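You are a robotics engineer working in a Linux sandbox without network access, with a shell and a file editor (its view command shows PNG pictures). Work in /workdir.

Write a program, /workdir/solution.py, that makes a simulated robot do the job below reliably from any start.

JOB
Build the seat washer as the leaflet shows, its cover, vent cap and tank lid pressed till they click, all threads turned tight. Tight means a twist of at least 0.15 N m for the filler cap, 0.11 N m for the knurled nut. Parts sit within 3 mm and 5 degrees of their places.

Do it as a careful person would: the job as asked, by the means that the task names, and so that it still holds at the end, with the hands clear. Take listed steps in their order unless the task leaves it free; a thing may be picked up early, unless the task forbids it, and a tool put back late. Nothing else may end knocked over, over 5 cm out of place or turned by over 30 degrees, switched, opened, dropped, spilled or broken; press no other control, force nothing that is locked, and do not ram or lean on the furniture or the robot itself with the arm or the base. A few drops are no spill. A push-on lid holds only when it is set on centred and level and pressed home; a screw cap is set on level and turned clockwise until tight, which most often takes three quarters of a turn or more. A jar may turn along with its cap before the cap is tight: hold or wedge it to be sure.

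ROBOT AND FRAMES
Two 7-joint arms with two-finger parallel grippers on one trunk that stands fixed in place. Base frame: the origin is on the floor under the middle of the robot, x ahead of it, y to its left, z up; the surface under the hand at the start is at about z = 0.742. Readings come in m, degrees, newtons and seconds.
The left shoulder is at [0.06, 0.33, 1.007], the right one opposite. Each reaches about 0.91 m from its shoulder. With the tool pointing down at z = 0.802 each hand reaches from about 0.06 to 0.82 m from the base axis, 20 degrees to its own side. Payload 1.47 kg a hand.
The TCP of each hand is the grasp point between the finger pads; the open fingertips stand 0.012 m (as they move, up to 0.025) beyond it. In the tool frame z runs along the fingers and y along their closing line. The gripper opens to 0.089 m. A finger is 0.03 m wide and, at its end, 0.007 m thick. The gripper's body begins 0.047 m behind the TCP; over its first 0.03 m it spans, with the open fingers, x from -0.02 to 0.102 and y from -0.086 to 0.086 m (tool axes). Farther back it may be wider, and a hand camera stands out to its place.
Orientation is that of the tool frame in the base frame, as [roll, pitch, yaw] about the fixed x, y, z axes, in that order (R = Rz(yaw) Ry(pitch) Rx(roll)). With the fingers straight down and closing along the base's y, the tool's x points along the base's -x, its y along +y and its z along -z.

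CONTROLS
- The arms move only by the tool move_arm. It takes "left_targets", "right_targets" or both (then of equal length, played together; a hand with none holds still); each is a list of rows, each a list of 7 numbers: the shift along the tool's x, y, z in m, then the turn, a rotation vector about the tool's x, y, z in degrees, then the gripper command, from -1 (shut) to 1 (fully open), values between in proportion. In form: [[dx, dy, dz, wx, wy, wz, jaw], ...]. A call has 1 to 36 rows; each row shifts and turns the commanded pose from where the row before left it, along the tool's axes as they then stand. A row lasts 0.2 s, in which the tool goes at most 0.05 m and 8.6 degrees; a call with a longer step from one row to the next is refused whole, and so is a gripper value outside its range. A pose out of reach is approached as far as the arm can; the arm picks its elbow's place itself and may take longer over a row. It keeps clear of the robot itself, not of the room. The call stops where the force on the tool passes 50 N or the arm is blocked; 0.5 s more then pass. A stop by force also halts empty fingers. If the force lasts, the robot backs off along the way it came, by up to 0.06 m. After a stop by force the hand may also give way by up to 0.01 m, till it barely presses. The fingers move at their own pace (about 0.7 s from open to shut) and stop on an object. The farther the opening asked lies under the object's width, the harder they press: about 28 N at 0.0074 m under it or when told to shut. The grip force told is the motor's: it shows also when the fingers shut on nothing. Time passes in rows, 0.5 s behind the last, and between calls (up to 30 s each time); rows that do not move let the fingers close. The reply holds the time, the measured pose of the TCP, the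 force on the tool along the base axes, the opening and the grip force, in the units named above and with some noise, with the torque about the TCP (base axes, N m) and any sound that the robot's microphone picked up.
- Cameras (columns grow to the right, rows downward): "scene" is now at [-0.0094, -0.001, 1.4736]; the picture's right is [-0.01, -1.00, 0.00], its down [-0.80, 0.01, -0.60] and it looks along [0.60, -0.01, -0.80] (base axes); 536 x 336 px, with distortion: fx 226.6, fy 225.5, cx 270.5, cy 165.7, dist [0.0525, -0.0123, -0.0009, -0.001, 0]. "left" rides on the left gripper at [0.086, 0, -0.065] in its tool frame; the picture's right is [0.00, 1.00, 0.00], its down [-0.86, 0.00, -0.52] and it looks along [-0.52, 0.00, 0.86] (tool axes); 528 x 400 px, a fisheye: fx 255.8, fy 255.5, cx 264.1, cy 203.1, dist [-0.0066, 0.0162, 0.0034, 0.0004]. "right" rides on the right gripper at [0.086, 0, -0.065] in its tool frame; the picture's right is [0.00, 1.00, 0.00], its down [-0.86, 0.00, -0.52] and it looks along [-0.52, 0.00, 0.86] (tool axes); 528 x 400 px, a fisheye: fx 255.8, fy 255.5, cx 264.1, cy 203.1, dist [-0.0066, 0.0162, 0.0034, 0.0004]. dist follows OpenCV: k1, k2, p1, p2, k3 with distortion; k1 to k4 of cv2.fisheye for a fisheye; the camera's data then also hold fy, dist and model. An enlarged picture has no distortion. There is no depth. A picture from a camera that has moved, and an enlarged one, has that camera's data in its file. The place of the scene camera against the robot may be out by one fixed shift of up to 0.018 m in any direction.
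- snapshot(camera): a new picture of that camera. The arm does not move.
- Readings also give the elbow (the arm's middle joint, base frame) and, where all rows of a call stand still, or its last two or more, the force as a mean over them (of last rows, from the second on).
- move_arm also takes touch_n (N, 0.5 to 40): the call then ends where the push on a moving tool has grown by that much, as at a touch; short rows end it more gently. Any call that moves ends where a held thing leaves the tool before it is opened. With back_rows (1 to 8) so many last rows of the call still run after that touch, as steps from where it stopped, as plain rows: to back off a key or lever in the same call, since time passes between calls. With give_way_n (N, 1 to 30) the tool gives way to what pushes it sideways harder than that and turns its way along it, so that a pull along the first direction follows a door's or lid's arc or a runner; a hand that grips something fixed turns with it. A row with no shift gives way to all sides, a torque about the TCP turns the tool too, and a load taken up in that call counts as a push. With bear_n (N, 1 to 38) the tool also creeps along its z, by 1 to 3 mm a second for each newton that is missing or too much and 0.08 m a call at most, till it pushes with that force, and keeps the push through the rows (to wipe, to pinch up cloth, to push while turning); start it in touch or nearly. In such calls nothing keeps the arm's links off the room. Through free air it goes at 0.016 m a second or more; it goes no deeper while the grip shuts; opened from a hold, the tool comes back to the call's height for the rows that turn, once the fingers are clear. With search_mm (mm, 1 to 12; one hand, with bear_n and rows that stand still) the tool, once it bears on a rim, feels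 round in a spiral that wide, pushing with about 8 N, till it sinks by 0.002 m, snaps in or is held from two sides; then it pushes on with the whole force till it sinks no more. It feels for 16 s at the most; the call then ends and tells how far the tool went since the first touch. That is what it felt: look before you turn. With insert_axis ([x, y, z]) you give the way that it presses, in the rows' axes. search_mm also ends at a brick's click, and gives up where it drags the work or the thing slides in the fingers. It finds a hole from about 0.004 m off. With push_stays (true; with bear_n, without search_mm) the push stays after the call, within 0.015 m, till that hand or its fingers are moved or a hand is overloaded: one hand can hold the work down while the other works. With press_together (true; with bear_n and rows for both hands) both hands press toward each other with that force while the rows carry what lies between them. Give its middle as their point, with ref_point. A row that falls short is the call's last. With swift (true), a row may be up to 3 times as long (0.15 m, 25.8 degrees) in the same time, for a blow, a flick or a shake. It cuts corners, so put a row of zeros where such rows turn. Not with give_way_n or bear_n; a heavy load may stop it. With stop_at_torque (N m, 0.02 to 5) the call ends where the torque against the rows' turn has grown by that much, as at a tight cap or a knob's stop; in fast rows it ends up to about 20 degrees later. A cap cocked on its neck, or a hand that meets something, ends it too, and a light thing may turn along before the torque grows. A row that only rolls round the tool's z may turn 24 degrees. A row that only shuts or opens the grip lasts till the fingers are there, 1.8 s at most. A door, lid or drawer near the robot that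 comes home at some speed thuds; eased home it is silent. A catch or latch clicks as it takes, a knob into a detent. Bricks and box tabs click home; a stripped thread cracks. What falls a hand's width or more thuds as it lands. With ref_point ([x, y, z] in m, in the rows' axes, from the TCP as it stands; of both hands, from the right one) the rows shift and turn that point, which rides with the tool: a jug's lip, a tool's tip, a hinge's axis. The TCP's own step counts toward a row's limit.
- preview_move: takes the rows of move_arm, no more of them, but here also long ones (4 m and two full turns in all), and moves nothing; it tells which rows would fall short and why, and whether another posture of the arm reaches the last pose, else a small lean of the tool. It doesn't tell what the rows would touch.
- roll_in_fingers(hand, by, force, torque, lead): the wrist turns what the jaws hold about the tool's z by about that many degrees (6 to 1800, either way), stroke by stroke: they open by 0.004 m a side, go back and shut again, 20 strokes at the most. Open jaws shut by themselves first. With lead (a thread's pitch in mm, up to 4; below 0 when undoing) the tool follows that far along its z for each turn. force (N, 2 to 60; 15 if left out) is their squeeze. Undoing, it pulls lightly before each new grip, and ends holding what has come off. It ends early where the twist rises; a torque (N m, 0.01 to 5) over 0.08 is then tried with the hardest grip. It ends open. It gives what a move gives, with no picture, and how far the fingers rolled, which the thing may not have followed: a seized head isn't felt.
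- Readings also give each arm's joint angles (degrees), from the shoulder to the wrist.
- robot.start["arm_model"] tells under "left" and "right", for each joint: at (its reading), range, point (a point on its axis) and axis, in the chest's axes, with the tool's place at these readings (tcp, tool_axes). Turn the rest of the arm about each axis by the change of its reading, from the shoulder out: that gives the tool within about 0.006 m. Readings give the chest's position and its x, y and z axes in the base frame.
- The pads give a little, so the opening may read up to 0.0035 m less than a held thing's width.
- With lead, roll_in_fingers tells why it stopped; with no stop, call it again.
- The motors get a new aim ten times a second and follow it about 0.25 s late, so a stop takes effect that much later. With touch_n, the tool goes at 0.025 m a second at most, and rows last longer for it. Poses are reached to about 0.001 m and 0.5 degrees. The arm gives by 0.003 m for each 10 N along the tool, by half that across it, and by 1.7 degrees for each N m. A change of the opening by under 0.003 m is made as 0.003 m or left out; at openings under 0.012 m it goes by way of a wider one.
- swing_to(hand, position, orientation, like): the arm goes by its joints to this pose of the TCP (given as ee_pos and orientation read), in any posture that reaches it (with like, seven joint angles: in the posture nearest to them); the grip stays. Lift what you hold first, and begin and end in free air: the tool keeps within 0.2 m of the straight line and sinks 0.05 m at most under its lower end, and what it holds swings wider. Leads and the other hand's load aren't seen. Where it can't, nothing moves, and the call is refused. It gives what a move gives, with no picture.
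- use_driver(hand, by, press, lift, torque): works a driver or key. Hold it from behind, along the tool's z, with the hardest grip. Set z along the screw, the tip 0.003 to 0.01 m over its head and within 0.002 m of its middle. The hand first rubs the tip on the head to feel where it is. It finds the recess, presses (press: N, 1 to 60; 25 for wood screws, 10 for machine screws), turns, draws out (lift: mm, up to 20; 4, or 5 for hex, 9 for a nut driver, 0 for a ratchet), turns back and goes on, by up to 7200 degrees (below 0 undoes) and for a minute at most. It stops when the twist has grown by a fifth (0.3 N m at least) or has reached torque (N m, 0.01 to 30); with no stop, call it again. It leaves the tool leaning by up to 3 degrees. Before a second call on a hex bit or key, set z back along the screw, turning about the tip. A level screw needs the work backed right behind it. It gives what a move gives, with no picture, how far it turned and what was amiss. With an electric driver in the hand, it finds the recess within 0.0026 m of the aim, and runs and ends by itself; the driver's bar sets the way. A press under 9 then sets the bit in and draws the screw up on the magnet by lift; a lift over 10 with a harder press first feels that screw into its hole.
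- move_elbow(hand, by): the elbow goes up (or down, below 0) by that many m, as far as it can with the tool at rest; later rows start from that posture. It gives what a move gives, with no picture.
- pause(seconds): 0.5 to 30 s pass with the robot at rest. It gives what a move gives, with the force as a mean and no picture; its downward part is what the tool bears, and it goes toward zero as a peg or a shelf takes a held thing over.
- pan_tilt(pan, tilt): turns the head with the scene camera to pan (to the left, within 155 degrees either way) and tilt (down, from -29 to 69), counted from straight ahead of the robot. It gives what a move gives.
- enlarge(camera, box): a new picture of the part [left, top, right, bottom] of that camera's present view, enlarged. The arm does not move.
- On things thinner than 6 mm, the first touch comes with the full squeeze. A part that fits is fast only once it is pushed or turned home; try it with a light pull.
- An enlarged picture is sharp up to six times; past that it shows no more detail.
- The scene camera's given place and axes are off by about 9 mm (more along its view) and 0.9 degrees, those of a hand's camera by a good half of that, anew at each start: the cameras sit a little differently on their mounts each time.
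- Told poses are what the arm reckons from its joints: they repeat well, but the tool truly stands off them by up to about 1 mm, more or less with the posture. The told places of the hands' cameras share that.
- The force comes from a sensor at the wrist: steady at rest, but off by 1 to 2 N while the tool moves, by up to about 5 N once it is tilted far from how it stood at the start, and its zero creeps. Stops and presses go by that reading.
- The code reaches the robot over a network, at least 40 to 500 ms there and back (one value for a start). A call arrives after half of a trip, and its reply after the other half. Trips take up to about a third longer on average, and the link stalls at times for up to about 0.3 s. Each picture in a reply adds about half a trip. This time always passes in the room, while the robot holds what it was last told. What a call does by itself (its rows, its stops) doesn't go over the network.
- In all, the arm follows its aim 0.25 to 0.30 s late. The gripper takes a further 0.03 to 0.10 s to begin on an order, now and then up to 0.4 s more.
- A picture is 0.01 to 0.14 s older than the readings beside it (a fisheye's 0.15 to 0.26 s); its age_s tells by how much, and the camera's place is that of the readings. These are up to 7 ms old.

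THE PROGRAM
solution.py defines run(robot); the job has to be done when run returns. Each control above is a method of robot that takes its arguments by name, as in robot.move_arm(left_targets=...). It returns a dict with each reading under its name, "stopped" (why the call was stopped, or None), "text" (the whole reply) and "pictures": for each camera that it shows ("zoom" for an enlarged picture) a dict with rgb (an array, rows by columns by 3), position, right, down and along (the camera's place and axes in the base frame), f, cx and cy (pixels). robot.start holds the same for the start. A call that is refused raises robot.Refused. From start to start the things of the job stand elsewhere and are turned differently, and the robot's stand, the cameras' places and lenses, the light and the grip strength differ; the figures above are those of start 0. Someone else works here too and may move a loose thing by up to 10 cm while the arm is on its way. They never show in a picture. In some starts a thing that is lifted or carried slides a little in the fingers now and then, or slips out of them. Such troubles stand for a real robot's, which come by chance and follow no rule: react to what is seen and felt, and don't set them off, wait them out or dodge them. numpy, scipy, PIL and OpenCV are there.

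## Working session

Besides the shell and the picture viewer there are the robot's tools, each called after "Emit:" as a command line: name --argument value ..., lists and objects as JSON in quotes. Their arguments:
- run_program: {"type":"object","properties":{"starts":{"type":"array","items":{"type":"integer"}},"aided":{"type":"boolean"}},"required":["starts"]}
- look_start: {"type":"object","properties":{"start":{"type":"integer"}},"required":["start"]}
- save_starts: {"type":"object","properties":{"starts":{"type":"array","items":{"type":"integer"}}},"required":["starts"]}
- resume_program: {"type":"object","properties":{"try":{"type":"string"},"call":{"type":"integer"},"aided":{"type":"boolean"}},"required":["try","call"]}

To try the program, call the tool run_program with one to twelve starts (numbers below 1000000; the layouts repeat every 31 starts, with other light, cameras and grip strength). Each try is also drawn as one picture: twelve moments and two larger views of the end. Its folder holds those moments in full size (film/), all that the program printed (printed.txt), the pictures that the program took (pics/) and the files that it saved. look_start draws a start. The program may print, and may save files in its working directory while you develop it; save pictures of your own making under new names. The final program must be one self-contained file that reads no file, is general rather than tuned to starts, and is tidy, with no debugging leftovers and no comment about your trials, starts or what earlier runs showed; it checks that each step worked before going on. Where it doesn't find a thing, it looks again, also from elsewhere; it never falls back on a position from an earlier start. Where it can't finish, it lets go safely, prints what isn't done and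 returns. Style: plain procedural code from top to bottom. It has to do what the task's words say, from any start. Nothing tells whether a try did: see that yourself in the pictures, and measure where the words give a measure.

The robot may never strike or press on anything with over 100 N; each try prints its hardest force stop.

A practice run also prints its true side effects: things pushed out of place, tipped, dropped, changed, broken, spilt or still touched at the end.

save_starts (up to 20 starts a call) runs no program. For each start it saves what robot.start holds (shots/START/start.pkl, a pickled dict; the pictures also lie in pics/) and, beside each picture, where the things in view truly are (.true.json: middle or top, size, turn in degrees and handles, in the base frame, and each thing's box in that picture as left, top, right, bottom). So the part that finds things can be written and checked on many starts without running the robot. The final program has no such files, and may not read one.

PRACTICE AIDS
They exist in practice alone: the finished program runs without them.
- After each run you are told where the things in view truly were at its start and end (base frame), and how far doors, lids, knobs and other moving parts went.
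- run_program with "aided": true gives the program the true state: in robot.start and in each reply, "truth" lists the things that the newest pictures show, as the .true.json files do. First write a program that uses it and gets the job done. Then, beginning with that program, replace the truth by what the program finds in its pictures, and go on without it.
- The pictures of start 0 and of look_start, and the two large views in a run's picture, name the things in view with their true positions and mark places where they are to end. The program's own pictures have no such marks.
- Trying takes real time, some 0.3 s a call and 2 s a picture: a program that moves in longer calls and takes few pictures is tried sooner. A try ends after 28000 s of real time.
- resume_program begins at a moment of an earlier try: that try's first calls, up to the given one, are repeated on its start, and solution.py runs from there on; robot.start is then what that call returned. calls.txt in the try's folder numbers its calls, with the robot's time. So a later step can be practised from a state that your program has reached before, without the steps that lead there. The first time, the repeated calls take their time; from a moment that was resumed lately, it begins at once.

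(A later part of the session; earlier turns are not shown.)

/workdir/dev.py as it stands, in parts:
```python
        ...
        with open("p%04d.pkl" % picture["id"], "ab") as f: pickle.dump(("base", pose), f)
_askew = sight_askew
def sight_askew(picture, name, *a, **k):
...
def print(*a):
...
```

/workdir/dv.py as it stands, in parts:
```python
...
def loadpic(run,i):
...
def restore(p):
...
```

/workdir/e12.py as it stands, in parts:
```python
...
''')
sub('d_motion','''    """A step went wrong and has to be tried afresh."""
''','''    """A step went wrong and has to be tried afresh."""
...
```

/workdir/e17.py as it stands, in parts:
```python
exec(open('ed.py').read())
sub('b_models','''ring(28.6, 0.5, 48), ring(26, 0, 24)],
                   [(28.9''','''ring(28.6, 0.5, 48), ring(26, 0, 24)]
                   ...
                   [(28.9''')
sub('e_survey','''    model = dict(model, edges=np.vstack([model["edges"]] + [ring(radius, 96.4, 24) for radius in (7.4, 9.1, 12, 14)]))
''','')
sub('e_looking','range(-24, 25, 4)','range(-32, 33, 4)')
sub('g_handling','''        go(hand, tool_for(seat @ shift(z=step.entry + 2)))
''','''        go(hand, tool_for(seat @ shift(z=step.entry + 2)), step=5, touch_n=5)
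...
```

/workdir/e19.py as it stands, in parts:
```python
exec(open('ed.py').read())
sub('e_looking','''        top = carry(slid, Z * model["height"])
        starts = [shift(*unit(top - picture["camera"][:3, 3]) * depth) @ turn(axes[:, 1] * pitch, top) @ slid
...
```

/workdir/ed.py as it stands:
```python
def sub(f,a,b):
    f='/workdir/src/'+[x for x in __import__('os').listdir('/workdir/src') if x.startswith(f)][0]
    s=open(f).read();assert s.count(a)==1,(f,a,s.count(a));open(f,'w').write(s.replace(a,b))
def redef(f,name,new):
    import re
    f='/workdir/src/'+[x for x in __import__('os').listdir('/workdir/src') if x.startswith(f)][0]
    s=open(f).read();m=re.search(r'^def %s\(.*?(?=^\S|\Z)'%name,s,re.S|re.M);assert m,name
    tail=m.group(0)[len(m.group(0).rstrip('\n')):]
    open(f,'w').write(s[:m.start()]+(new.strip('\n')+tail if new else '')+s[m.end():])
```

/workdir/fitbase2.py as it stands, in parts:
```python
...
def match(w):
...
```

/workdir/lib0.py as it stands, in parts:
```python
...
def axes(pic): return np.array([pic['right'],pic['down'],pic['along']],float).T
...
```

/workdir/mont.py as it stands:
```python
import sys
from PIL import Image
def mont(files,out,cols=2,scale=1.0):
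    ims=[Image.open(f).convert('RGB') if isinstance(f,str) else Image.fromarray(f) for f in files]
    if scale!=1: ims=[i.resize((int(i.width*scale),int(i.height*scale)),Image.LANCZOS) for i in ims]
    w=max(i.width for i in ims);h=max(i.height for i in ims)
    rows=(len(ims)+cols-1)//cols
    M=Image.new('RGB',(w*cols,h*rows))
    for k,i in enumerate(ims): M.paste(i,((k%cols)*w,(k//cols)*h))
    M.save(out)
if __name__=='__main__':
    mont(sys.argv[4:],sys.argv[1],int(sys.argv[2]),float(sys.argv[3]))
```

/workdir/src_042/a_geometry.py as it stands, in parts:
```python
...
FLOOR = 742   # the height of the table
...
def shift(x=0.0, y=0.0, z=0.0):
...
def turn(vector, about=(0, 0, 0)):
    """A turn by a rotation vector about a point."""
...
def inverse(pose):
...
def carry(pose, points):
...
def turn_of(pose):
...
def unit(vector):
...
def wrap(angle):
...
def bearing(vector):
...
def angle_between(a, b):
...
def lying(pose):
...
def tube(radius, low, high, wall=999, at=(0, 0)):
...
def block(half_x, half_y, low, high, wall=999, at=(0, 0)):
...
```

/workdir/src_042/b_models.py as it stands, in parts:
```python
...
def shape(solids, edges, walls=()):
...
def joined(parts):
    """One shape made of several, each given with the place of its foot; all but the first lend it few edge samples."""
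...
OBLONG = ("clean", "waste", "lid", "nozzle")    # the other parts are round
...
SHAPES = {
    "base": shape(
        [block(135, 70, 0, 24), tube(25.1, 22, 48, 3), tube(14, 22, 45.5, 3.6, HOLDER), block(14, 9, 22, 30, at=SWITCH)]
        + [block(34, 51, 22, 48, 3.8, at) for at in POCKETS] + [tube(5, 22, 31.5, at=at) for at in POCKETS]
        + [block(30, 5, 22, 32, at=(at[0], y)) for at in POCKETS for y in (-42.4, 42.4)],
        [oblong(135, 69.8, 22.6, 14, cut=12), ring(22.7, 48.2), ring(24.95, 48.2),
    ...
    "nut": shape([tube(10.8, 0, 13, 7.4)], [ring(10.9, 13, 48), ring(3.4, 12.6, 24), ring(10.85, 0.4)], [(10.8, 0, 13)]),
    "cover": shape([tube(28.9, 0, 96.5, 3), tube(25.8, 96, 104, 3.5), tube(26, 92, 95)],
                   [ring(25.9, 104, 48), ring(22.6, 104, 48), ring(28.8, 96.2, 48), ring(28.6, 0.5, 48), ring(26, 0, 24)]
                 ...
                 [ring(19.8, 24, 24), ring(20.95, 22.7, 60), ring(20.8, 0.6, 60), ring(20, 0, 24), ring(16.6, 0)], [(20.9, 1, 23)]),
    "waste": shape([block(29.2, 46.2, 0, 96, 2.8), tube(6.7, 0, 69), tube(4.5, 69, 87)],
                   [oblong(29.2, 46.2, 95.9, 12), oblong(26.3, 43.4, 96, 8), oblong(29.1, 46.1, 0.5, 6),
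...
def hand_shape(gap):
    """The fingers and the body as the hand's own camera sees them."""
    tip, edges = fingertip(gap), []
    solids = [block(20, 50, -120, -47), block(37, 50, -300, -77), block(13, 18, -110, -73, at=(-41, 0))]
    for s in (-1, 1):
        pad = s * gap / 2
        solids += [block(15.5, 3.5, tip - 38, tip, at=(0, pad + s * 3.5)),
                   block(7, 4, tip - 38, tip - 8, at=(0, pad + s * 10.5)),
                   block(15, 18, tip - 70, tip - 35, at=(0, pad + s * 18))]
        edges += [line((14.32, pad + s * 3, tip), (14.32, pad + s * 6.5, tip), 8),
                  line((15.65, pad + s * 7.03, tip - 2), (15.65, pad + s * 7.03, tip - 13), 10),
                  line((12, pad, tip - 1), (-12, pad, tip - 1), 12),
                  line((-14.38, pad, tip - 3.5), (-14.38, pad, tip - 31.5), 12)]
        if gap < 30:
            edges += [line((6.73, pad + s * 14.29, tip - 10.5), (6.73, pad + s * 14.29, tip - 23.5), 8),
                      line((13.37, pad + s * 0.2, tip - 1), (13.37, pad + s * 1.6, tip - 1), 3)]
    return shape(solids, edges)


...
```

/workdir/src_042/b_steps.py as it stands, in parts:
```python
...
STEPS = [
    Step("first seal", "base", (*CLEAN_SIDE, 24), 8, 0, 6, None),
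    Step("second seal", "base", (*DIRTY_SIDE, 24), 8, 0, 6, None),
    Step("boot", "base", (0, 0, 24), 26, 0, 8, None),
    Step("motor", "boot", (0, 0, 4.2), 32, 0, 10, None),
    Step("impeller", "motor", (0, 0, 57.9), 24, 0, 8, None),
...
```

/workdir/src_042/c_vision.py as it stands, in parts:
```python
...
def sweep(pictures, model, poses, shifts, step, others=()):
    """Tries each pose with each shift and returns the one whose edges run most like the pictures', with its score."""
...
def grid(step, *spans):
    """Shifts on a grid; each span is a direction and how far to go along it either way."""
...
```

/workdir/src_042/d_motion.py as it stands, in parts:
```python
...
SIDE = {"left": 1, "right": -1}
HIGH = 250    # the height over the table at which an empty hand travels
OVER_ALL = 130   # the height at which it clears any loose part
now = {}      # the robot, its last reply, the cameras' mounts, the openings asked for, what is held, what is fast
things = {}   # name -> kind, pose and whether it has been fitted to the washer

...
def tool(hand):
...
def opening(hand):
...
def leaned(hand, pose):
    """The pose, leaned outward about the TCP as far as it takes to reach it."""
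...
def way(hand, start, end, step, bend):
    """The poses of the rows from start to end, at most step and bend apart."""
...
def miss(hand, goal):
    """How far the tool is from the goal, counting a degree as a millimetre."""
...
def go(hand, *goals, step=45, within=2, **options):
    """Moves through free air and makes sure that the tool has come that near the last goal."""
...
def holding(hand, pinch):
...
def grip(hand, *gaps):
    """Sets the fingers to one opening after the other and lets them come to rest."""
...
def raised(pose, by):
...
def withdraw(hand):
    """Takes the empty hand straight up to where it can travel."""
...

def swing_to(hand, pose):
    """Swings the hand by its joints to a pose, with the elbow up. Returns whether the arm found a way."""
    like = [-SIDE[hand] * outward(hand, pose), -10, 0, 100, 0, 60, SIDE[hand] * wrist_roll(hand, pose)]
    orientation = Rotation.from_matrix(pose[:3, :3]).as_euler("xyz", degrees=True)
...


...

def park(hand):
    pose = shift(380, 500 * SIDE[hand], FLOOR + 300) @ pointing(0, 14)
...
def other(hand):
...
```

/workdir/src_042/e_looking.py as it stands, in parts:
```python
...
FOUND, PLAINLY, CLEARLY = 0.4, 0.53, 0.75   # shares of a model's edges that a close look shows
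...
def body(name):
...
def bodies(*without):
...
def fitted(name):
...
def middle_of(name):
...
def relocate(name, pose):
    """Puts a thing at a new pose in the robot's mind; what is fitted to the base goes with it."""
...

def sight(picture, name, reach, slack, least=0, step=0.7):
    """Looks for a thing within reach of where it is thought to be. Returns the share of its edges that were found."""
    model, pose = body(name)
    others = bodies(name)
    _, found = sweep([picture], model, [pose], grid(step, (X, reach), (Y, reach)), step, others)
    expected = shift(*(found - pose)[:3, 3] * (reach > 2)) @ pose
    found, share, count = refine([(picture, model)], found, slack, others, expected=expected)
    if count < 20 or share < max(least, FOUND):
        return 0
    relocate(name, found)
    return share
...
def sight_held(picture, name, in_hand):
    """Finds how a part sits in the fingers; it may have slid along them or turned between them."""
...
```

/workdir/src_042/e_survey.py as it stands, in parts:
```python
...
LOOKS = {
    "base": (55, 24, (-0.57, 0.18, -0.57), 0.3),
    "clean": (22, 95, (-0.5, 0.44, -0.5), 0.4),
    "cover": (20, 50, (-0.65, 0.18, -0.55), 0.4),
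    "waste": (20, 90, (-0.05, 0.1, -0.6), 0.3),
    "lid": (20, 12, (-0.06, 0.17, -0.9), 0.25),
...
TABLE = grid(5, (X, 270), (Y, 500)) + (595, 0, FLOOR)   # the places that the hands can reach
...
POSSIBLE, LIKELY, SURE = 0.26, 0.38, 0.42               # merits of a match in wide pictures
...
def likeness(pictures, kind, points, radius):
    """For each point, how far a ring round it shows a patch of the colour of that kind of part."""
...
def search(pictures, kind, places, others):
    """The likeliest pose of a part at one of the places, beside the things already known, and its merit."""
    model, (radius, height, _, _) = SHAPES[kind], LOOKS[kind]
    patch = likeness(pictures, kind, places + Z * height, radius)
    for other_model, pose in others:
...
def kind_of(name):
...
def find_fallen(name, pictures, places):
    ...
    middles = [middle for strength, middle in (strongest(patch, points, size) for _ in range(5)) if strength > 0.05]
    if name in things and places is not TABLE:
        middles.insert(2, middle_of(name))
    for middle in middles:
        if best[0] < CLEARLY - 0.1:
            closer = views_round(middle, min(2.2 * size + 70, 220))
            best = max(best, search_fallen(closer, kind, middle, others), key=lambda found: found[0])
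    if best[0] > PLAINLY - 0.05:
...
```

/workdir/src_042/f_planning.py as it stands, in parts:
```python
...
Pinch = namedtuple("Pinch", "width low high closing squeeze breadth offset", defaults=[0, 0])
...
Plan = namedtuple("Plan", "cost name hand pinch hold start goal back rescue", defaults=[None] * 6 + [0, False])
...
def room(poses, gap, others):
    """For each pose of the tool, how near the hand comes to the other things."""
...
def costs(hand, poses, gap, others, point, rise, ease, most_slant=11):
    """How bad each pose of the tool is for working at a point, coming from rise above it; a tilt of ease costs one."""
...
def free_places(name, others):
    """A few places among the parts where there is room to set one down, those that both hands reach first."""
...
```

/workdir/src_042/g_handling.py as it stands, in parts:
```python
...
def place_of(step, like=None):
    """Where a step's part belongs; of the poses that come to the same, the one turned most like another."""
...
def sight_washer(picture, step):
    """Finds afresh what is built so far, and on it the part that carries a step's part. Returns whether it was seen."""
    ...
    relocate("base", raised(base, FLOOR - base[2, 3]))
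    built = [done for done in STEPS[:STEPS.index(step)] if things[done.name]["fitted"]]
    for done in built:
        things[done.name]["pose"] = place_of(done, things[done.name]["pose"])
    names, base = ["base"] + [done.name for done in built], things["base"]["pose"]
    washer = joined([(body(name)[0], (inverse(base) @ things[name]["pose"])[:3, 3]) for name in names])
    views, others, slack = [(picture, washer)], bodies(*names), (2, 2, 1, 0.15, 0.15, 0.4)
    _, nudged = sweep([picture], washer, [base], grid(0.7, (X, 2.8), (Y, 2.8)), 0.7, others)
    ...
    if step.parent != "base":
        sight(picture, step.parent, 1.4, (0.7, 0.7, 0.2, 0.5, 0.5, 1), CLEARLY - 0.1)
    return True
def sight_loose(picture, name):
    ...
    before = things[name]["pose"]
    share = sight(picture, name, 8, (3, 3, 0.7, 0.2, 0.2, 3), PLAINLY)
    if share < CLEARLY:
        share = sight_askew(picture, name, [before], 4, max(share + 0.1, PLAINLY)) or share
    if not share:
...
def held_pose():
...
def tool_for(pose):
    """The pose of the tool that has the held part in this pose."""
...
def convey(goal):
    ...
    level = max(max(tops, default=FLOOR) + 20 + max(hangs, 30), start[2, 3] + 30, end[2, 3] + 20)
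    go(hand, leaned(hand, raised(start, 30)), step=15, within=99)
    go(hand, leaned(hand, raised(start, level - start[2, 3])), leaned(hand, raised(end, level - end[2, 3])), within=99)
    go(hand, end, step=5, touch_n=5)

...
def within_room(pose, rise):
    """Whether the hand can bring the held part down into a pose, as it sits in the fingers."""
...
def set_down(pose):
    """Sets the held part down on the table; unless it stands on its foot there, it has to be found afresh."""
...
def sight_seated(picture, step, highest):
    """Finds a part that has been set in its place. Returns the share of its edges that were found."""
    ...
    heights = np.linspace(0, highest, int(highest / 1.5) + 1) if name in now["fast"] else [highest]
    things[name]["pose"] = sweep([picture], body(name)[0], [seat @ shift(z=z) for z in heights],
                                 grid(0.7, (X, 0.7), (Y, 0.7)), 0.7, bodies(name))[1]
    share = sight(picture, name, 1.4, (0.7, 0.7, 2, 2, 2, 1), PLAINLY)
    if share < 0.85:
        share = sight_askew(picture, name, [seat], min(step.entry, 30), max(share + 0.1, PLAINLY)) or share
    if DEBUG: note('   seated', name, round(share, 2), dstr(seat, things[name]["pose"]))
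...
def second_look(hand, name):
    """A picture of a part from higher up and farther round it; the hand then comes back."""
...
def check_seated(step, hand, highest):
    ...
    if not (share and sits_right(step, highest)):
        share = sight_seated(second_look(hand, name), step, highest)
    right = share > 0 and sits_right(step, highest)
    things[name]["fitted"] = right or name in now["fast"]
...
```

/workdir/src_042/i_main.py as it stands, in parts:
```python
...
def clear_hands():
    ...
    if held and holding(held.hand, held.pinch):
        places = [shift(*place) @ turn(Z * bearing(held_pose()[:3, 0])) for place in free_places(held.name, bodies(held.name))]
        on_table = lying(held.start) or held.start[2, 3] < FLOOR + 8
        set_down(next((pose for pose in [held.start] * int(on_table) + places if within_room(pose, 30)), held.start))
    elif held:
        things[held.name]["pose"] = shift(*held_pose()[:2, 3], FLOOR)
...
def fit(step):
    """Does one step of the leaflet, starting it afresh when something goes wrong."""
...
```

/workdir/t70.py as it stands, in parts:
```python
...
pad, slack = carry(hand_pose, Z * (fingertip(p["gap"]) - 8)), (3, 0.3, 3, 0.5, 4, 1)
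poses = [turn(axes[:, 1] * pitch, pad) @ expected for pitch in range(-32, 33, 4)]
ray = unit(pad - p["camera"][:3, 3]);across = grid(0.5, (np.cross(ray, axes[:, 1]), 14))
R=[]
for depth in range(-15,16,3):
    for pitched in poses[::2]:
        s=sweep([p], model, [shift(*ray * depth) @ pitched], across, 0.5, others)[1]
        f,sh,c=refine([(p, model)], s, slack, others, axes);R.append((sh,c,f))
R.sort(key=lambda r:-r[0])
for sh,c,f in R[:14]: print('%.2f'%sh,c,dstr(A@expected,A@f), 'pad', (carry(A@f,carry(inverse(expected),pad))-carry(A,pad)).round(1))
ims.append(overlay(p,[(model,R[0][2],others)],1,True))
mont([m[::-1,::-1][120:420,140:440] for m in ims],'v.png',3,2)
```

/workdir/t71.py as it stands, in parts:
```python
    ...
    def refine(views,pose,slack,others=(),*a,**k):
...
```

```bash
cd /workdir; cat > t73.py <<'E'
import glob,re
for f in sorted(glob.glob('runs/04[12]*/log.txt')+glob.glob('runs/038*/log.txt')):
    L=open(f).read().split('\n');last=None
    for k,l in enumerate(L):
        if 'seated' in l:
            if last is not None and not any(' picture' in x for x in L[last:k][3:]) and sum('picture' in x for x in L[last:k])==1 and k-last<12 and not any('PLAN' in x or '!!!' in x for x in L[last:k]):
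                mv=[x for x in L[last:k] if x.startswith('#')]
                if len(mv)==3 and 'picture' in mv[1]: print(f[5:-8],re.sub(r'\s+',' ',L[last]),'||',re.sub(r'\s+',' ',l), L[k+1][:30] if '!!!' in L[k+1] else '')
            last=k
E
python3 t73.py
```

```text
042_start48  seated lid 0.92 d[ 5.92 -0.13 3.04] r[-0.44 -3.51 0.23] ||  seated lid 0.66 d[ 2.42 -1.14 0.71] r[ 0.68 -1.68 -0.65] 
042_start51  seated nozzle 0.71 d[2.8 0.47 0.29] r[ 0.46 -1.65 6.14] ||  seated nozzle 0 d[0. 0. 0.] r[-0. -0. 0.] !!! nozzle: it doesn't sit rig
```

```bash
cd /workdir; cat > e20.py <<'E'
exec(open('ed.py').read())
sub('b_models','''"waste": shape([block(29.2, 46.2, 0, 96, 2.8), tube(6.7, 0, 69)''','''"waste": shape([block(29.2, 46.2, 0, 96, 2.8), block(29.2, 46.2, 0, 3), tube(6.7, 0, 69)''')
# ---- looking
sub('e_looking','''def sight(picture, name, reach, slack, least=0, step=0.7):
    """Looks for a thing within reach of where it is thought to be. Returns the share of its edges that were found."""
    model, pose = body(name)
    others = bodies(name)
    _, found = sweep([picture], model, [pose], grid(step, (X, reach), (Y, reach)), step, others)
    expected = shift(*(found - pose)[:3, 3] * (reach > 2)) @ pose
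    found, share, count = refine([(picture, model)], found, slack, others, expected=expected)
''','''def built():
    """The names of the base and of the parts fitted to it, and the one shape that they make."""
    names, base = ["base"] + [name for name in things if fitted(name)], things["base"]["pose"]
    return names, joined([(body(name)[0], (inverse(base) @ things[name]["pose"])[:3, 3]) for name in names])


def swivelled(name, pose):
    """A pose of a part and, if that would show, the same turned a little either way about the upright."""
    middle = carry(pose, Z * body(name)[0]["height"] / 2)
    return [turn(Z * yaw, middle) @ pose for yaw in (range(-15, 16, 3) if name in OBLONG or lying(pose) else [0])]


def sight(picture, name, slack, least, loose=False):
    """Looks for a thing near where it is thought to be. Returns the share of its edges that were found."""
    (model, pose), others, reach = body(name), bodies(name), 8 if loose else 1.4
    poses = swivelled(name, pose) if loose else [pose]
    _, found = sweep([picture], model, poses, grid(0.7, (X, reach), (Y, reach)), 0.7, others)
    found, share, count = refine([(picture, model)], found, slack, others, expected=found if loose else pose)
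''')
sub('e_looking','''    if count < 20 or share < max(least, FOUND):
        return 0
    relocate(name, found)''','''    if count < 20 or share < least:
        return 0
    things[name]["pose"] = found''')
redef('e_looking','sight_askew','''
def sight_askew(picture, name, upright, rise, least):
    """Looks for a part that leans, or stands up to rise higher than in a pose."""
    model, others = body(name)[0], bodies(name)
    poses = [turn(turn(Z * heading)[:3, 0] * lean, carry(upright, Z * model["height"] / 2)) @ upright
             for lean in (0, 8, 16, 24) for heading in range(0, 360, 45 if lean else 360)]
    _, pose = sweep([picture], model, poses, grid(1.3, (X, 7), (Y, 7), (Z, rise / 2 + 2)) + Z * rise / 2, 1.3, others)
    pose, share, count = refine([(picture, model)], pose, (3, 3, 3, 6, 6, 3), others, windows=(2, 1.5, 1, 0.6, 0.4))
    if count < 20 or share < least:
        return 0
    things[name]["pose"] = pose if name in OBLONG else pose @ turn(Z * bearing((inverse(pose) @ upright)[:3, 0]))
    return share
''')
sub('e_looking','''    poses = [turn(axes[:, 1] * pitch, pad) @ expected for pitch in range(-32, 33, 4)]
    _, slid = sweep([picture], model, poses, grid(1, (axes[:, 0], 12), (axes[:, 2], 14)), 1, others)
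    slid, slid_share, _ = refine([(picture, model)], slid, slack, others, axes)
    if max(share, slid_share) < PLAINLY:   # rings seen end on leave their depth and their tilt in doubt
        ray = unit(pad - picture["camera"][:3, 3])
        across = grid(0.5, (np.cross(ray, axes[:, 1]), 14))
        starts = [sweep([picture], model, [shift(*ray * depth) @ pitched], across, 0.5, others)[1]
                  for depth in range(-15, 16, 3) for pitched in poses[::2]]
        slid, slid_share, _ = max((refine([(picture, model)], start, slack, others, axes) for start in starts), key=lambda fit: fit[1])
''','''    pitched = [turn(axes[:, 1] * pitch, pad) @ expected for pitch in range(-32, 33, 4)]
    starts = [sweep([picture], model, poses, grid(1, (axes[:, 0], 12), (axes[:, 2], 14)), 1, others)[1]
              for poses in (pitched, swivelled(name, expected))]
    fits = [refine([(picture, model)], start, slack, others, axes) for start in starts]
    if max(share, *[fit[1] for fit in fits]) < PLAINLY:   # rings seen end on leave their depth and their tilt in doubt
        ray = unit(pad - picture["camera"][:3, 3])
        across = grid(0.5, (np.cross(ray, axes[:, 1]), 14))
        starts = [sweep([picture], model, [shift(*ray * depth) @ tilted], across, 0.5, others)[1]
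                  for depth in range(-15, 16, 3) for tilted in pitched[::2]]
        fits += [refine([(picture, model)], start, slack, others, axes) for start in starts]
    slid, slid_share, _ = max(fits, key=lambda fit: fit[1] - np.linalg.norm(turn_of(fit[0] @ inverse(expected))) / 200)
''')
# ---- handling
sub('g_handling','''    built = [done for done in STEPS[:STEPS.index(step)] if things[done.name]["fitted"]]
    for done in built:
        things[done.name]["pose"] = place_of(done, things[done.name]["pose"])
    names, base = ["base"] + [done.name for done in built], things["base"]["pose"]
    washer = joined([(body(name)[0], (inverse(base) @ things[name]["pose"])[:3, 3]) for name in names])
''','''    for done in STEPS[:STEPS.index(step)]:
        things[done.name]["pose"] = place_of(done, things[done.name]["pose"])
    (names, washer), base = built(step.name), things["base"]["pose"]
''')
sub('e_looking','''def built():
    """The names of the base and of the parts fitted to it, and the one shape that they make."""
    names, base = ["base"] + [name for name in things if fitted(name)], things["base"]["pose"]''','''def built(but=None):
    """The names of the base and of the parts fitted to it, and the one shape that they make."""
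    names, base = ["base"] + [name for name in things if fitted(name) and name != but], things["base"]["pose"]''')
sub('g_handling','''sight(picture, step.parent, 1.4, (0.7, 0.7, 0.2, 0.5, 0.5, 1), CLEARLY - 0.1)''','''sight(picture, step.parent, (0.7, 0.7, 0.2, 0.5, 0.5, 1), CLEARLY - 0.1)''')
sub('g_handling','''    share = sight(picture, name, 8, (3, 3, 0.7, 0.2, 0.2, 3), PLAINLY)
    if share < CLEARLY:
        share = sight_askew(picture, name, [before], 4,''','''    share = sight(picture, name, (3, 3, 0.7, 0.2, 0.2, 3), PLAINLY, loose=True)
    if share < CLEARLY:
        share = sight_askew(picture, name, before, 4,''')
sub('g_handling','''    things[name]["pose"] = sweep([picture], body(name)[0], [seat @ shift(z=z) for z in heights],
                                 grid(0.7, (X, 0.7), (Y, 0.7)), 0.7, bodies(name))[1]
    share = sight(picture, name, 1.4, (0.7, 0.7, 2, 2, 2, 1), PLAINLY)
    if share < 0.85:
        share = sight_askew(picture, name, [seat], min''','''    poses = swivelled(name, seat) if name == "nozzle" else [seat @ shift(z=z) for z in heights]
    things[name]["pose"] = sweep([picture], body(name)[0], poses, grid(0.7, (X, 0.7), (Y, 0.7)), 0.7, bodies(name))[1]
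    share = sight(picture, name, (0.7, 0.7, 2, 2, 2, 1), PLAINLY)
    if share < 0.85:
        share = sight_askew(picture, name, seat, min''')
sub('g_handling','''        share = sight_seated(second_look(hand, name), step, highest)
    right =''','''        first_share, first_pose = share, things[name]["pose"]
        share = sight_seated(second_look(hand, name), step, highest)
        if first_share > share + 0.15:
            share, things[name]["pose"] = first_share, first_pose
    right =''')
sub('g_handling','''    go(hand, leaned(hand, raised(start, level - start[2, 3])), leaned(hand, raised(end, level - end[2, 3])), within=99)
''','''    above = leaned(hand, raised(end, level - end[2, 3]))
    go(hand, leaned(hand, raised(start, level - start[2, 3])), above, within=ANYWHERE)
    unwind(hand, above)
''')
# ---- motion
sub('d_motion','''OVER_ALL = 130   # the height at which it clears any loose part
''','''OVER_ALL = 130   # the height at which it clears any loose part
ANYWHERE = np.inf   # a leeway for moves whose end doesn't matter
''')
sub('d_motion','''def swing_to(hand, pose):
    """Swings the hand by its joints to a pose, with the elbow up. Returns whether the arm found a way."""
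    like = [-SIDE''','''def swing_to(hand, pose, like=None):
    """Swings the hand by its joints to a pose, with the elbow up unless told otherwise. Returns whether it found a way."""
    like = like or [-SIDE''')
sub('d_motion','''def park(hand):''','''def unwind(hand, pose):
    """If the wrist has wound itself up on its way to a pose, swings it round the other way high over that pose."""
    *arm, twist, bend, roll = now["reply"][hand + "_joint angles"]
    if abs(twist) > 110 or miss(hand, pose) > 15:
        go(hand, leaned(hand, raised(tool(hand), 70)), within=ANYWHERE)
        swing_to(hand, leaned(hand, raised(pose, 70)), abs(twist) > 110 and [*arm, wrap(twist + 180), -bend, wrap(roll + 180)])
        go(hand, pose, within=20)


def park(hand):''')
# ---- survey
sub('e_survey','''    model, (radius, height, _, _) = SHAPES[kind], LOOKS[kind]
    patch = likeness(pictures, kind, places + Z * height, radius)''','''    model, (radius, height, _, _) = built()[1] if kind == "base" and kind in things else SHAPES[kind], LOOKS[kind]
    patch = likeness(pictures, kind, places + Z * height, radius)''')
sub('e_survey','''    if name in things and places is not TABLE:
        middles.insert(2, middle_of(name))
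''','''    if name in things and places is not TABLE:
        middles.insert(2, middle_of(name))
    merit, standing = search(pictures, kind, places, others)
    if merit > POSSIBLE:
        middles.insert(0 if merit > POSSIBLE + 0.06 else 2, carry(standing, Z * SHAPES[kind]["height"] / 2))
''')
sub('i_main','''        places = [shift(*place) @ turn(Z * bearing(held_pose()[:3, 0])) for place in free_places(held.name, bodies(held.name))]
        on_table = lying(held.start) or held.start[2, 3] < FLOOR + 8
        set_down(next((pose for pose in [held.start] * int(on_table) + places if within_room(pose, 30)), held.start))
''','''        places = [held.start] if lying(held.start) or held.start[2, 3] < FLOOR + 8 else []
        if not (lying(held_pose()) and places):
            places += [shift(*place) @ turn(Z * bearing(held_pose()[:3, 0])) for place in free_places(held.name, bodies(held.name))]
        places.sort(key=lambda pose: lying(pose) != lying(held_pose()))
        set_down(next((pose for pose in places if within_room(pose, 30)), held.start))
''')
E
python3 e20.py; sed -i 's/within=99)/within=ANYWHERE)/' src/*.py; grep -n "within=99\|ANYWHERE" src/*.py | cut -c1-140; grep -n "sight(\|sight_askew(" src/*.py dev.py | cut -c1-160; sed -n '80,200p' dev.py
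```

```text
src/d_motion.py:6:ANYWHERE = np.inf   # a leeway for moves whose end doesn't matter
src/d_motion.py:224:        go(hand, leaned(hand, raised(tool(hand), 70)), within=ANYWHERE)
src/g_handling.py:108:    go(hand, leaned(hand, raised(start, 30)), step=15, within=ANYWHERE)
src/g_handling.py:110:    go(hand, leaned(hand, raised(start, level - start[2, 3])), above, within=ANYWHERE)
src/g_handling.py:139:    go(hand, *[drawn] * (back > 0), leaned(hand, raised(drawn, min(pinch.high - pinch.low + 15, 40))), step=12, within
src/g_handling.py:243:    go(hand, higher, leaned(hand, turn(-Z * np.copysign(60, wrist_roll(hand, start)), middle) @ higher), within=ANYWHE
src/g_handling.py:245:    go(hand, higher, start, within=ANYWHERE)
src/e_looking.py:98:def sight(picture, name, slack, least, loose=False):
src/e_looking.py:110:def sight_askew(picture, name, upright, rise, least):
src/g_handling.py:37:        sight(picture, step.parent, (0.7, 0.7, 0.2, 0.5, 0.5, 1), CLEARLY - 0.1)
src/g_handling.py:44:    share = sight(picture, name, (3, 3, 0.7, 0.2, 0.2, 3), PLAINLY, loose=True)
src/g_handling.py:46:        share = sight_askew(picture, name, before, 4, max(share + 0.1, PLAINLY)) or share
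src/g_handling.py:232:    share = sight(picture, name, (0.7, 0.7, 2, 2, 2, 1), PLAINLY)
src/g_handling.py:234:        share = sight_askew(picture, name, seat, min(step.entry, 30), max(share + 0.1, PLAINLY)) or share
dev.py:49:def sight_askew(picture, name, *a, **k):
dev.py:52:def sight(picture, name, *a, **k):
dev.py:53:    before = things[name]["pose"]; s = _sight(picture, name, *a, **k)
    c = [t for t in DEV["truth"] if TRUE.get(t["name"]) == kind]
    return min(c, key=lambda t: np.linalg.norm(np.array(t["centre"]) * 1000 - near)) if c else None
def true_note(name):
    t = true_of(things[name]["kind"], middle_of(name))
    if t: note('      true-minus-mine', name, (np.array(t["centre"]) * 1000 - middle_of(name)).round(1), 'true', t["centre"], 'tilt', t["tilt"], 'yaw', t["yaw"])
def _wrap(fname, before=None, after=None):
    f = globals()[fname]
    def g(*a, **k):
        if before: before(*a, **k)
        r = f(*a, **k)
        if after: after(r, *a, **k)
        return r
    globals()[fname] = g
def _plan_note(r, step):
    p, final = r
    note('PLAN', p.name, 'final' if final else 'RELAY', '%.0f' % p.cost, p.hand, 'pinch', p.pinch.width, 'back', p.back, 'tilt %.0f' % angle_between(p.hold[:3, 2], -Z), 'from', p.start[:3, 3].round(), 'roll %.0f' % wrist_roll(p.hand, p.start @ p.hold), 'to', p.goal[:3, 3].round(), 'roll %.0f' % wrist_roll(p.hand, p.goal @ p.hold))
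_wrap('plan_step', after=_plan_note)
_wrap('fit', before=lambda step: checkpoint(step.name, first=STEPS.index(step)))
_wrap('search', after=lambda r, P, kind, *a: note('   search', kind, len(P), '%.2f' % r[0], '' if r[1] is None else pstr(r[1])))
_wrap('see_held', after=lambda r, p: true_note(now["held"].name))
_wrap('sight_loose', after=lambda r, p, name: true_note(name))
_wrap('check_seated', after=lambda r, step, *a: true_note(step.name))
_wrap('press', after=lambda r, *a, **k: now["held"] and note('   pressed', now["held"].name, [dstr(place_of(s, held_pose()), held_pose()) for s in STEPS if s.name == now["held"].name]))
_wrap('stroke', after=lambda r, *a, **k: note('   stroke', r))
_wrap('calibrate', after=lambda r, h: note('mount', h, dstr(CAMERA_MOUNT, now["mount"][h])))
_wrap('search_fallen', after=lambda r, P, kind, middle, *a: note('   fallen', kind, middle.round(), '%.2f' % r[0], '' if r[1] is None else pstr(r[1])))
_wrap('seek', before=lambda name: note('SEEK', name), after=lambda r, name: (note('   sought', name, pstr(things[name]["pose"])), true_note(name)))
_wrap('ease_in', after=lambda r, step, seat: note('   eased', step.name, None if r is None else dstr(seat, r)))
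_print = print
def print(*a):
    _print(*a); note('!!!', *a)
_run = run
def run(robot):
    try:
        extra = dev_begin(robot)
        if not RESUME: return _run(robot)
        for step in STEPS[extra["first"]:LAST]: fit(step)
        if LAST == 99: check_catches()
        clear_hands()
    except Exception as e:
        note(traceback.format_exc()); _print('CRASH', repr(e)[:200])
LAST = 99
```

```bash
cd /workdir; cat > e21.py <<'E'
exec(open('ed.py').read())
redef('i_main','clear_hands','''
def put_back():
    """Sets the held part down where it came from, or on a free place if it has been stood upright or there is no room."""
    held, others = now["held"], bodies(now["held"].name)
    places = [shift(*place) @ turn(Z * (bearing(held_pose()[:3, 0]) + yaw))
              for place in free_places(held.name, others) for yaw in (0, 45, -45, 90, -90)]
    places.sort(key=lambda pose: costs(held.hand, tool_for(pose)[None], held.pinch.width + 8, others, pose[:3, 3], 30, 25)[0])
    if lying(held.start) or held.start[2, 3] < FLOOR + 8:
        places.insert(0 if lying(held.start) == lying(held_pose()) else len(places), held.start)
    set_down(next((pose for pose in places if within_room(pose, 30)), held.start))


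def clear_hands():
    """Puts down what is held and takes both hands up."""
    held = now["held"]
    if held and holding(held.hand, held.pinch):
        put_back()
    elif held:
        things[held.name]["pose"] = shift(*held_pose()[:2, 3], FLOOR)
        now.update(held=None, lost=held.name)
    for hand in sorted(SIDE, key=lambda hand: -tool(hand)[2, 3]):
        if now["reply"][hand + "_grasp_force"] > 0.5:
            grip(hand, opening(hand) + 10)
        withdraw(hand)
        if tool(other(hand))[2, 3] < FLOOR + HIGH - 10:
            park(hand)
''')
E
python3 e21.py; cat > t74.py <<'E'
# replays the close looks of logged runs and reports where the result differs from the logged one
exec(open('dv.py').read())
import re
runs=sorted(os.path.basename(f) for f in glob.glob('runs/04[12]*'))[int(sys.argv[1])::2]
KINDS=sys.argv[2].split(',')
for run in runs:
    L=open('runs/%s/log.txt'%run).read().split('\n')
    for k,l in enumerate(L):
        m=re.match(r'#(\d+) picture',l)
        if not m: continue
        nxt=[]
        for x in L[k+1:k+9]:
            if x.startswith('#'): break
            nxt.append(x.split())
        tags=[x[0] for x in nxt if x]
        if not tags or tags[0] not in('sight','washer','held'): continue
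        mode='held' if 'held' in tags else 'loose' if tags[0]=='sight' else 'seated' if 'seated' in tags else None
        if not mode: continue
        line_=[x for x in nxt if x and x[0]==('sight' if mode=='loose' else mode)][-1]
        two=line_[1] in('first','second');name=' '.join(line_[1:3]) if two else line_[1]
        if kind_of(name) not in KINDS: continue
        old=max(float(x[3 if two else 2]) for x in nxt if x and x[0] in (('sight','askew') if mode=='loose' else (mode,)) and x[1]==line_[1])
        p=loadpic(run,int(m.group(1)));restore(p);was=[T for n,T in p['marks'] if n==name][-1]
        h=now['held'];step=[s for s in STEPS if s.name==name][0];t0=time.time();w=''
        if h: now['held']=Plan(*h[:9])._replace(pinch=Pinch(*h[3]))
        if mode=='held':
            things[name]['pose']=p['tool']@now['in hand']
            if tags[0]=='washer':
                DEBUG=True;got=[];note=lambda *a:got.append(a);sight_washer(p,step);DEBUG=False;w='washer %s->%s'%(nxt[0][1],got[0][1])
            s=sight_held(p,name,now['in hand'])
        elif mode=='loose':
            before=things[name]['pose'];s=sight(p,name,(3,3,.7,.2,.2,3),PLAINLY,loose=True)
            if s<CLEARLY: s=sight_askew(p,name,before,4,max(s+.1,PLAINLY)) or s
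        else: s=sight_seated(p,step,step.rest)
        new=things[name]['pose'];mid=Z*body(name)[0]['height']/2
        d=np.linalg.norm(carry(new,mid)-carry(was,mid));a=np.linalg.norm(turn_of(new@inverse(was))) if name in OBLONG else angle_between(new[:3,2],was[:3,2])
        if d>.7 or a>1 or abs(s-old)>.06 or (w and name=='waste'): print(run[4:],m.group(1),mode,name,'%.2f->%.2f d%.1f a%.1f'%(old,s,d,a),w,'%.1fs'%(time.time()-t0),flush=True)
E
export OMP_NUM_THREADS=1; (timeout 560 python3 t74.py 0 nozzle,lid,waste,clean,cover > /tmp/a.txt 2>&1 & timeout 560 python3 t74.py 1 nozzle,lid,waste,clean,cover > /tmp/b.txt 2>&1; wait); cat /tmp/a.txt /tmp/b.txt
```

```text
start16 252 loose cover 0.79->0.86 d0.6 a0.2  0.4s
start18 263 held cover 0.72->0.79 d0.8 a0.1 washer 0.7->0.7 1.6s
start18 269 seated cover 0.77->0.93 d0.7 a0.1  0.6s
start18 274 seated cover 0.68->0.83 d0.5 a0.1  2.4s
start18 460 held waste 0.87->0.87 d0.0 a0.0 washer 0.61->0.85 1.0s
start20 236 loose cover 0.76->0.82 d1.0 a0.1  0.4s
start20 242 held cover 0.46->0.78 d15.9 a23.1 washer 0.78->0.78 14.2s
start20 251 held cover 0.44->0.80 d16.2 a23.5 washer 0.77->0.77 13.6s
start20 259 held cover 0.70->0.77 d0.8 a0.3  0.8s
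start20 288 loose cover 0.70->0.81 d0.8 a0.2  0.4s
start20 294 held cover 0.78->0.85 d0.8 a0.1 washer 0.65->0.65 1.6s
start20 300 seated cover 0.82->0.91 d1.0 a0.1  0.5s
start20 305 seated cover 0.76->0.85 d1.1 a0.3  0.5s
start20 492 held waste 0.91->0.91 d0.0 a0.0 washer 0.94->0.95 0.8s
start22 268 seated cover 0.71->0.81 d1.1 a0.4  1.8s
start24 246 held cover 0.74->0.83 d0.9 a0.1 washer 0.67->0.67 1.7s
start24 252 seated cover 0.81->0.94 d0.7 a0.1  0.9s
start24 257 seated cover 0.72->0.82 d0.9 a0.2  2.1s
start24 439 held waste 0.88->0.88 d0.0 a0.0 washer 0.78->0.82 1.1s
start26 278 loose cover 0.78->0.84 d0.4 a0.1  0.3s
start26 284 held cover 0.70->0.82 d1.1 a0.1 washer 0.83->0.83 1.5s
start26 290 seated cover 0.78->0.90 d1.0 a0.1  0.6s
start26 295 seated cover 0.74->0.85 d0.9 a0.2  0.5s
start26 477 held waste 0.86->0.86 d0.0 a0.0 washer 0.94->0.96 1.8s
start100 453 held waste 0.89->0.89 d0.0 a0.0 washer 0.62->0.88 1.8s
start102 457 held waste 0.83->0.83 d0.0 a0.0 washer 0.89->0.95 0.6s
start48 437 held waste 0.83->0.83 d0.0 a0.0 washer 0.89->0.92 1.0s
start53 469 held waste 0.92->0.92 d0.0 a0.0 washer 0.65->0.93 1.1s
start95 508 held waste 0.80->0.80 d0.0 a0.0 washer 0.81->0.89 1.4s
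start98 454 held waste 0.93->0.93 d0.0 a0.0 washer 0.78->0.8 1.1s
start17 234 loose cover 0.79->0.88 d0.3 a0.1  0.3s
start17 240 held cover 0.70->0.72 d18.4 a17.0 washer 0.97->0.97 1.0s
start17 247 held cover 0.67->0.43 d0.3 a0.4 washer 0.87->0.87 0.8s
start17 254 held cover 0.68->0.43 d0.1 a0.1 washer 0.88->0.88 0.8s
start17 266 held cover 0.65->0.65 d13.2 a2.6  0.6s
start17 295 loose cover 0.79->0.85 d1.1 a0.2  0.2s
start17 301 held cover 0.59->0.75 d1.3 a0.2 washer 0.96->0.96 0.9s
start17 307 seated cover 0.76->0.89 d0.1 a0.2  0.6s
start17 312 seated cover 0.78->0.87 d0.9 a0.3  0.9s
start17 494 held waste 0.93->0.93 d0.0 a0.0 washer 0.92->0.95 1.2s
start19 253 seated cover 0.76->0.81 d2.0 a0.3  2.7s
start19 435 held waste 0.77->0.77 d0.0 a0.0 washer 0.85->0.86 1.6s
start21 243 loose cover 0.79->0.87 d0.9 a0.1  0.5s
start21 249 held cover 0.55->0.70 d1.4 a0.5 washer 0.96->0.96 1.3s
start21 255 seated cover 0.90->0.90 d1.2 a1.1  0.6s
start21 260 seated cover 0.73->0.83 d0.9 a0.4  2.2s
start21 446 held waste 0.93->0.93 d0.0 a0.0 washer 0.95->0.94 0.8s
start23 281 loose cover 0.76->0.86 d1.1 a0.1  0.2s
start23 287 held cover 0.63->0.83 d0.9 a0.5 washer 0.59->0.59 1.1s
start23 293 seated cover 0.72->0.84 d1.1 a0.0  1.4s
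start23 298 seated cover 0.68->0.81 d1.5 a0.1  1.8s
start23 523 held waste 0.91->0.91 d0.0 a0.0 washer 0.77->0.85 1.1s
start25 269 held cover 0.61->0.79 d0.3 a0.1 washer 0.71->0.71 1.4s
start25 275 seated cover 0.72->0.82 d0.4 a0.0  1.8s
start25 280 seated cover 0.67->0.78 d0.6 a0.2  1.9s
start25 466 held waste 0.84->0.84 d0.0 a0.0 washer 0.72->0.72 3.3s
start27 252 loose cover 0.73->0.80 d0.6 a0.1  0.3s
start27 258 held cover 0.66->0.79 d0.3 a0.0 washer 0.55->0.55 1.9s
start27 264 seated cover 0.76->0.87 d0.5 a0.1  1.0s
start27 269 seated cover 0.68->0.82 d0.8 a0.3  3.2s
start27 453 held waste 0.89->0.89 d0.0 a0.0 washer 0.84->0.89 1.5s
start27 498 seated lid 0.91->0.80 d1.1 a0.5  1.3s
start101 241 held cover 0.69->0.67 d9.7 a12.6 washer 0.86->0.86 0.9s
start47 533 held waste 0.86->0.86 d0.0 a0.0 washer 0.6->0.88 0.7s
start51 232 loose nozzle 0.55->0.84 d2.5 a8.7  0.2s
start51 238 held nozzle 0.60->0.80 d1.5 a8.9  0.5s
start51 589 held waste 0.75->0.75 d0.0 a0.0 washer 0.85->0.85 0.9s
start51 652 loose nozzle 0.58->0.77 d0.6 a9.1  0.2s
start51 658 held nozzle 0.54->0.66 d0.5 a7.7 washer 0.8->0.8 1.3s
start72 468 held waste 0.82->0.82 d0.0 a0.0 washer 0.73->0.73 1.6s
start96 799 held waste 0.92->0.92 d0.0 a0.0 washer 0.56->0.71 2.6s
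start99 433 held waste 0.93->0.93 d0.0 a0.0 washer 0.62->0.87 0.9s
```

```bash
cd /workdir; export OMP_NUM_THREADS=1; grep -h -B1 -A1 "   washer" runs/04[12]*/log.txt | awk '/washer/{s=$2;c=$3;getline;print s,c,$1,$2}' | sort -n | head -24 | tr '\n' ';'; python3 t71.py 041_start27:258 041_start23:287
```

```text
0.35 172 !!! waste:;0.38 170 !!! waste:;0.46 171 !!! waste:;0.47 176 !!! waste:;0.49 171 !!! waste:;0.51 180 !!! waste:;0.54 158 sight waste;0.55 108 sight clean;0.55 65 held cover;0.56 145 sight waste;0.56 147 held waste;0.59 150 sight waste;0.59 197 sight waste;0.59 79 held cover;0.6 178 held waste;0.61 181 held waste;0.62 123 held clean;0.62 170 held waste;0.62 190 held waste;0.63 103 held nozzle;0.63 156 sight waste;0.64 162 sight waste;0.64 404 sight motor;0.65 195 held waste;   washer 0.55 65 d[ 0.01  0.01 -0.28] r[ 0.01 -0.01  0.32] [609.98 -44.94 741.72] tilt 0.0 yaw -85.1
041_start27:258 0.9579208 0.515625
   washer 0.59 79 d[-0.42  0.27 -0.66] r[ 0.02 -0.14  0.02] [ 669.16 -110.59  741.34] tilt 0.1 yaw -177.4
041_start23:287 1.0133581 0.5949367088607594
```

View /workdir/v.png

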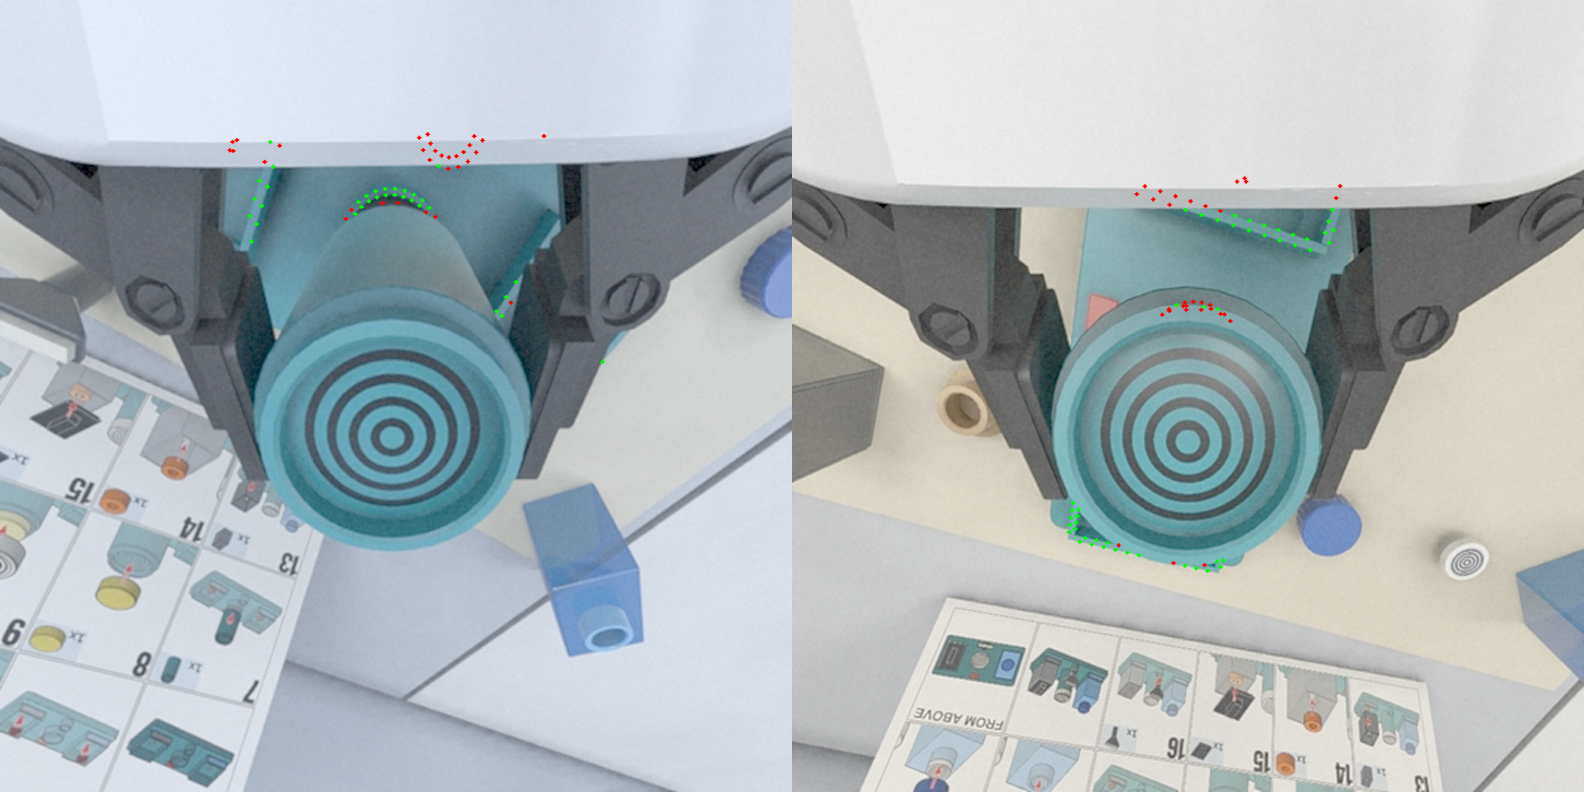

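```bash
cd /workdir; export OMP_NUM_THREADS=1; cat > e22.py <<'E'
exec(open('ed.py').read())
sub('b_models','shape([tube(28.9, 0, 96.5, 3), tube(25.8, 96, 104, 3.5), tube(26, 92, 95)],','shape([tube(28.9, 0, 96.5), tube(25.8, 96, 104, 3.5)],')
sub('b_models','[block(20, 50, -120, -47), block(37','[block(20, 50, -120, -44), block(37')
E
python3 e22.py; cat > t75.py <<'E'
exec(open('dv.py').read())
import re
DEBUG=True
for run in sorted(os.path.basename(f) for f in glob.glob('runs/04[12]*'))[int(sys.argv[1])::2]:
    L=open('runs/%s/log.txt'%run).read().split('\n');i=None
    for k,l in enumerate(L):
        m=re.match(r'#(\d+) picture',l)
        if m: i=int(m.group(1))
        if l.startswith('   washer') and (float(l.split()[1])<.68 or int(l.split()[2])<70):
            p=loadpic(run,i);restore(p);h=now['held'];step=[s for s in STEPS if s.name==now['step']][0]
            if h: things[step.name]['pose']=p['tool']@now['in hand']
            got=[];note=lambda *a:got.append(a);sight_washer(p,step)
            print('%s:%d'%(run,i),step.name,'held' if h else '',l.split()[1:3],'->',got[0][1:3],flush=True)
E
(python3 t75.py 0 > /tmp/a.txt 2>&1 & python3 t75.py 1 > /tmp/b.txt 2>&1; wait); cat /tmp/a.txt /tmp/b.txt | sed 's/np.float64//' | awk '{print}' | sort -t'>' -k2 | head -30
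```

```text
042_start96:735 waste held ['0.35', '172'] -> ((0.51), 108)
042_start96:556 waste held ['0.38', '170'] -> ((0.64), 107)
041_start23:254 nut  ['0.64', '404'] -> ((0.64), 404)
042_start96:837 lid held ['0.59', '197'] -> ((0.66), 176)
041_start23:269 nut  ['0.66', '381'] -> ((0.66), 381)
042_start51:300 nut  ['0.66', '435'] -> ((0.66), 435)
042_start98:241 nut  ['0.67', '311'] -> ((0.67), 311)
042_start98:226 nut  ['0.67', '339'] -> ((0.67), 339)
042_start51:294 nut held ['0.67', '448'] -> ((0.67), 448)
042_start51:363 nut  ['0.67', '471'] -> ((0.67), 471)
042_start51:378 nut  ['0.67', '471'] -> ((0.67), 471)
042_start96:805 waste  ['0.54', '158'] -> ((0.69), 119)
042_start96:799 waste held ['0.56', '147'] -> ((0.71), 108)
042_start95:546 lid held ['0.65', '203'] -> ((0.72), 182)
042_start96:621 waste held ['0.47', '176'] -> ((0.75), 107)
041_start27:258 cover held ['0.55', '65'] -> ((0.75), 40)
042_start96:864 nozzle held ['0.63', '103'] -> ((0.76), 88)
042_start96:492 waste held ['0.49', '171'] -> ((0.77), 106)
042_start96:685 waste held ['0.46', '171'] -> ((0.77), 106)
042_start96:298 cover  ['0.78', '68'] -> ((0.78), 68)
042_start95:579 nozzle  ['0.65', '92'] -> ((0.79), 73)
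042_start98:454 waste held ['0.78', '45'] -> ((0.8), 44)
042_start51:634 lid  ['0.56', '145'] -> ((0.82), 94)
042_start47:494 waste held ['0.51', '180'] -> ((0.83), 112)
042_start47:539 waste  ['0.67', '164'] -> ((0.83), 122)
041_start20:530 lid held ['0.63', '156'] -> ((0.85), 100)
041_start20:536 lid  ['0.64', '162'] -> ((0.85), 105)
041_start18:460 waste held ['0.61', '181'] -> ((0.85), 119)
042_start99:433 waste held ['0.62', '190'] -> ((0.87), 126)
042_start51:639 lid  ['0.66', '170'] -> ((0.87), 128)
```

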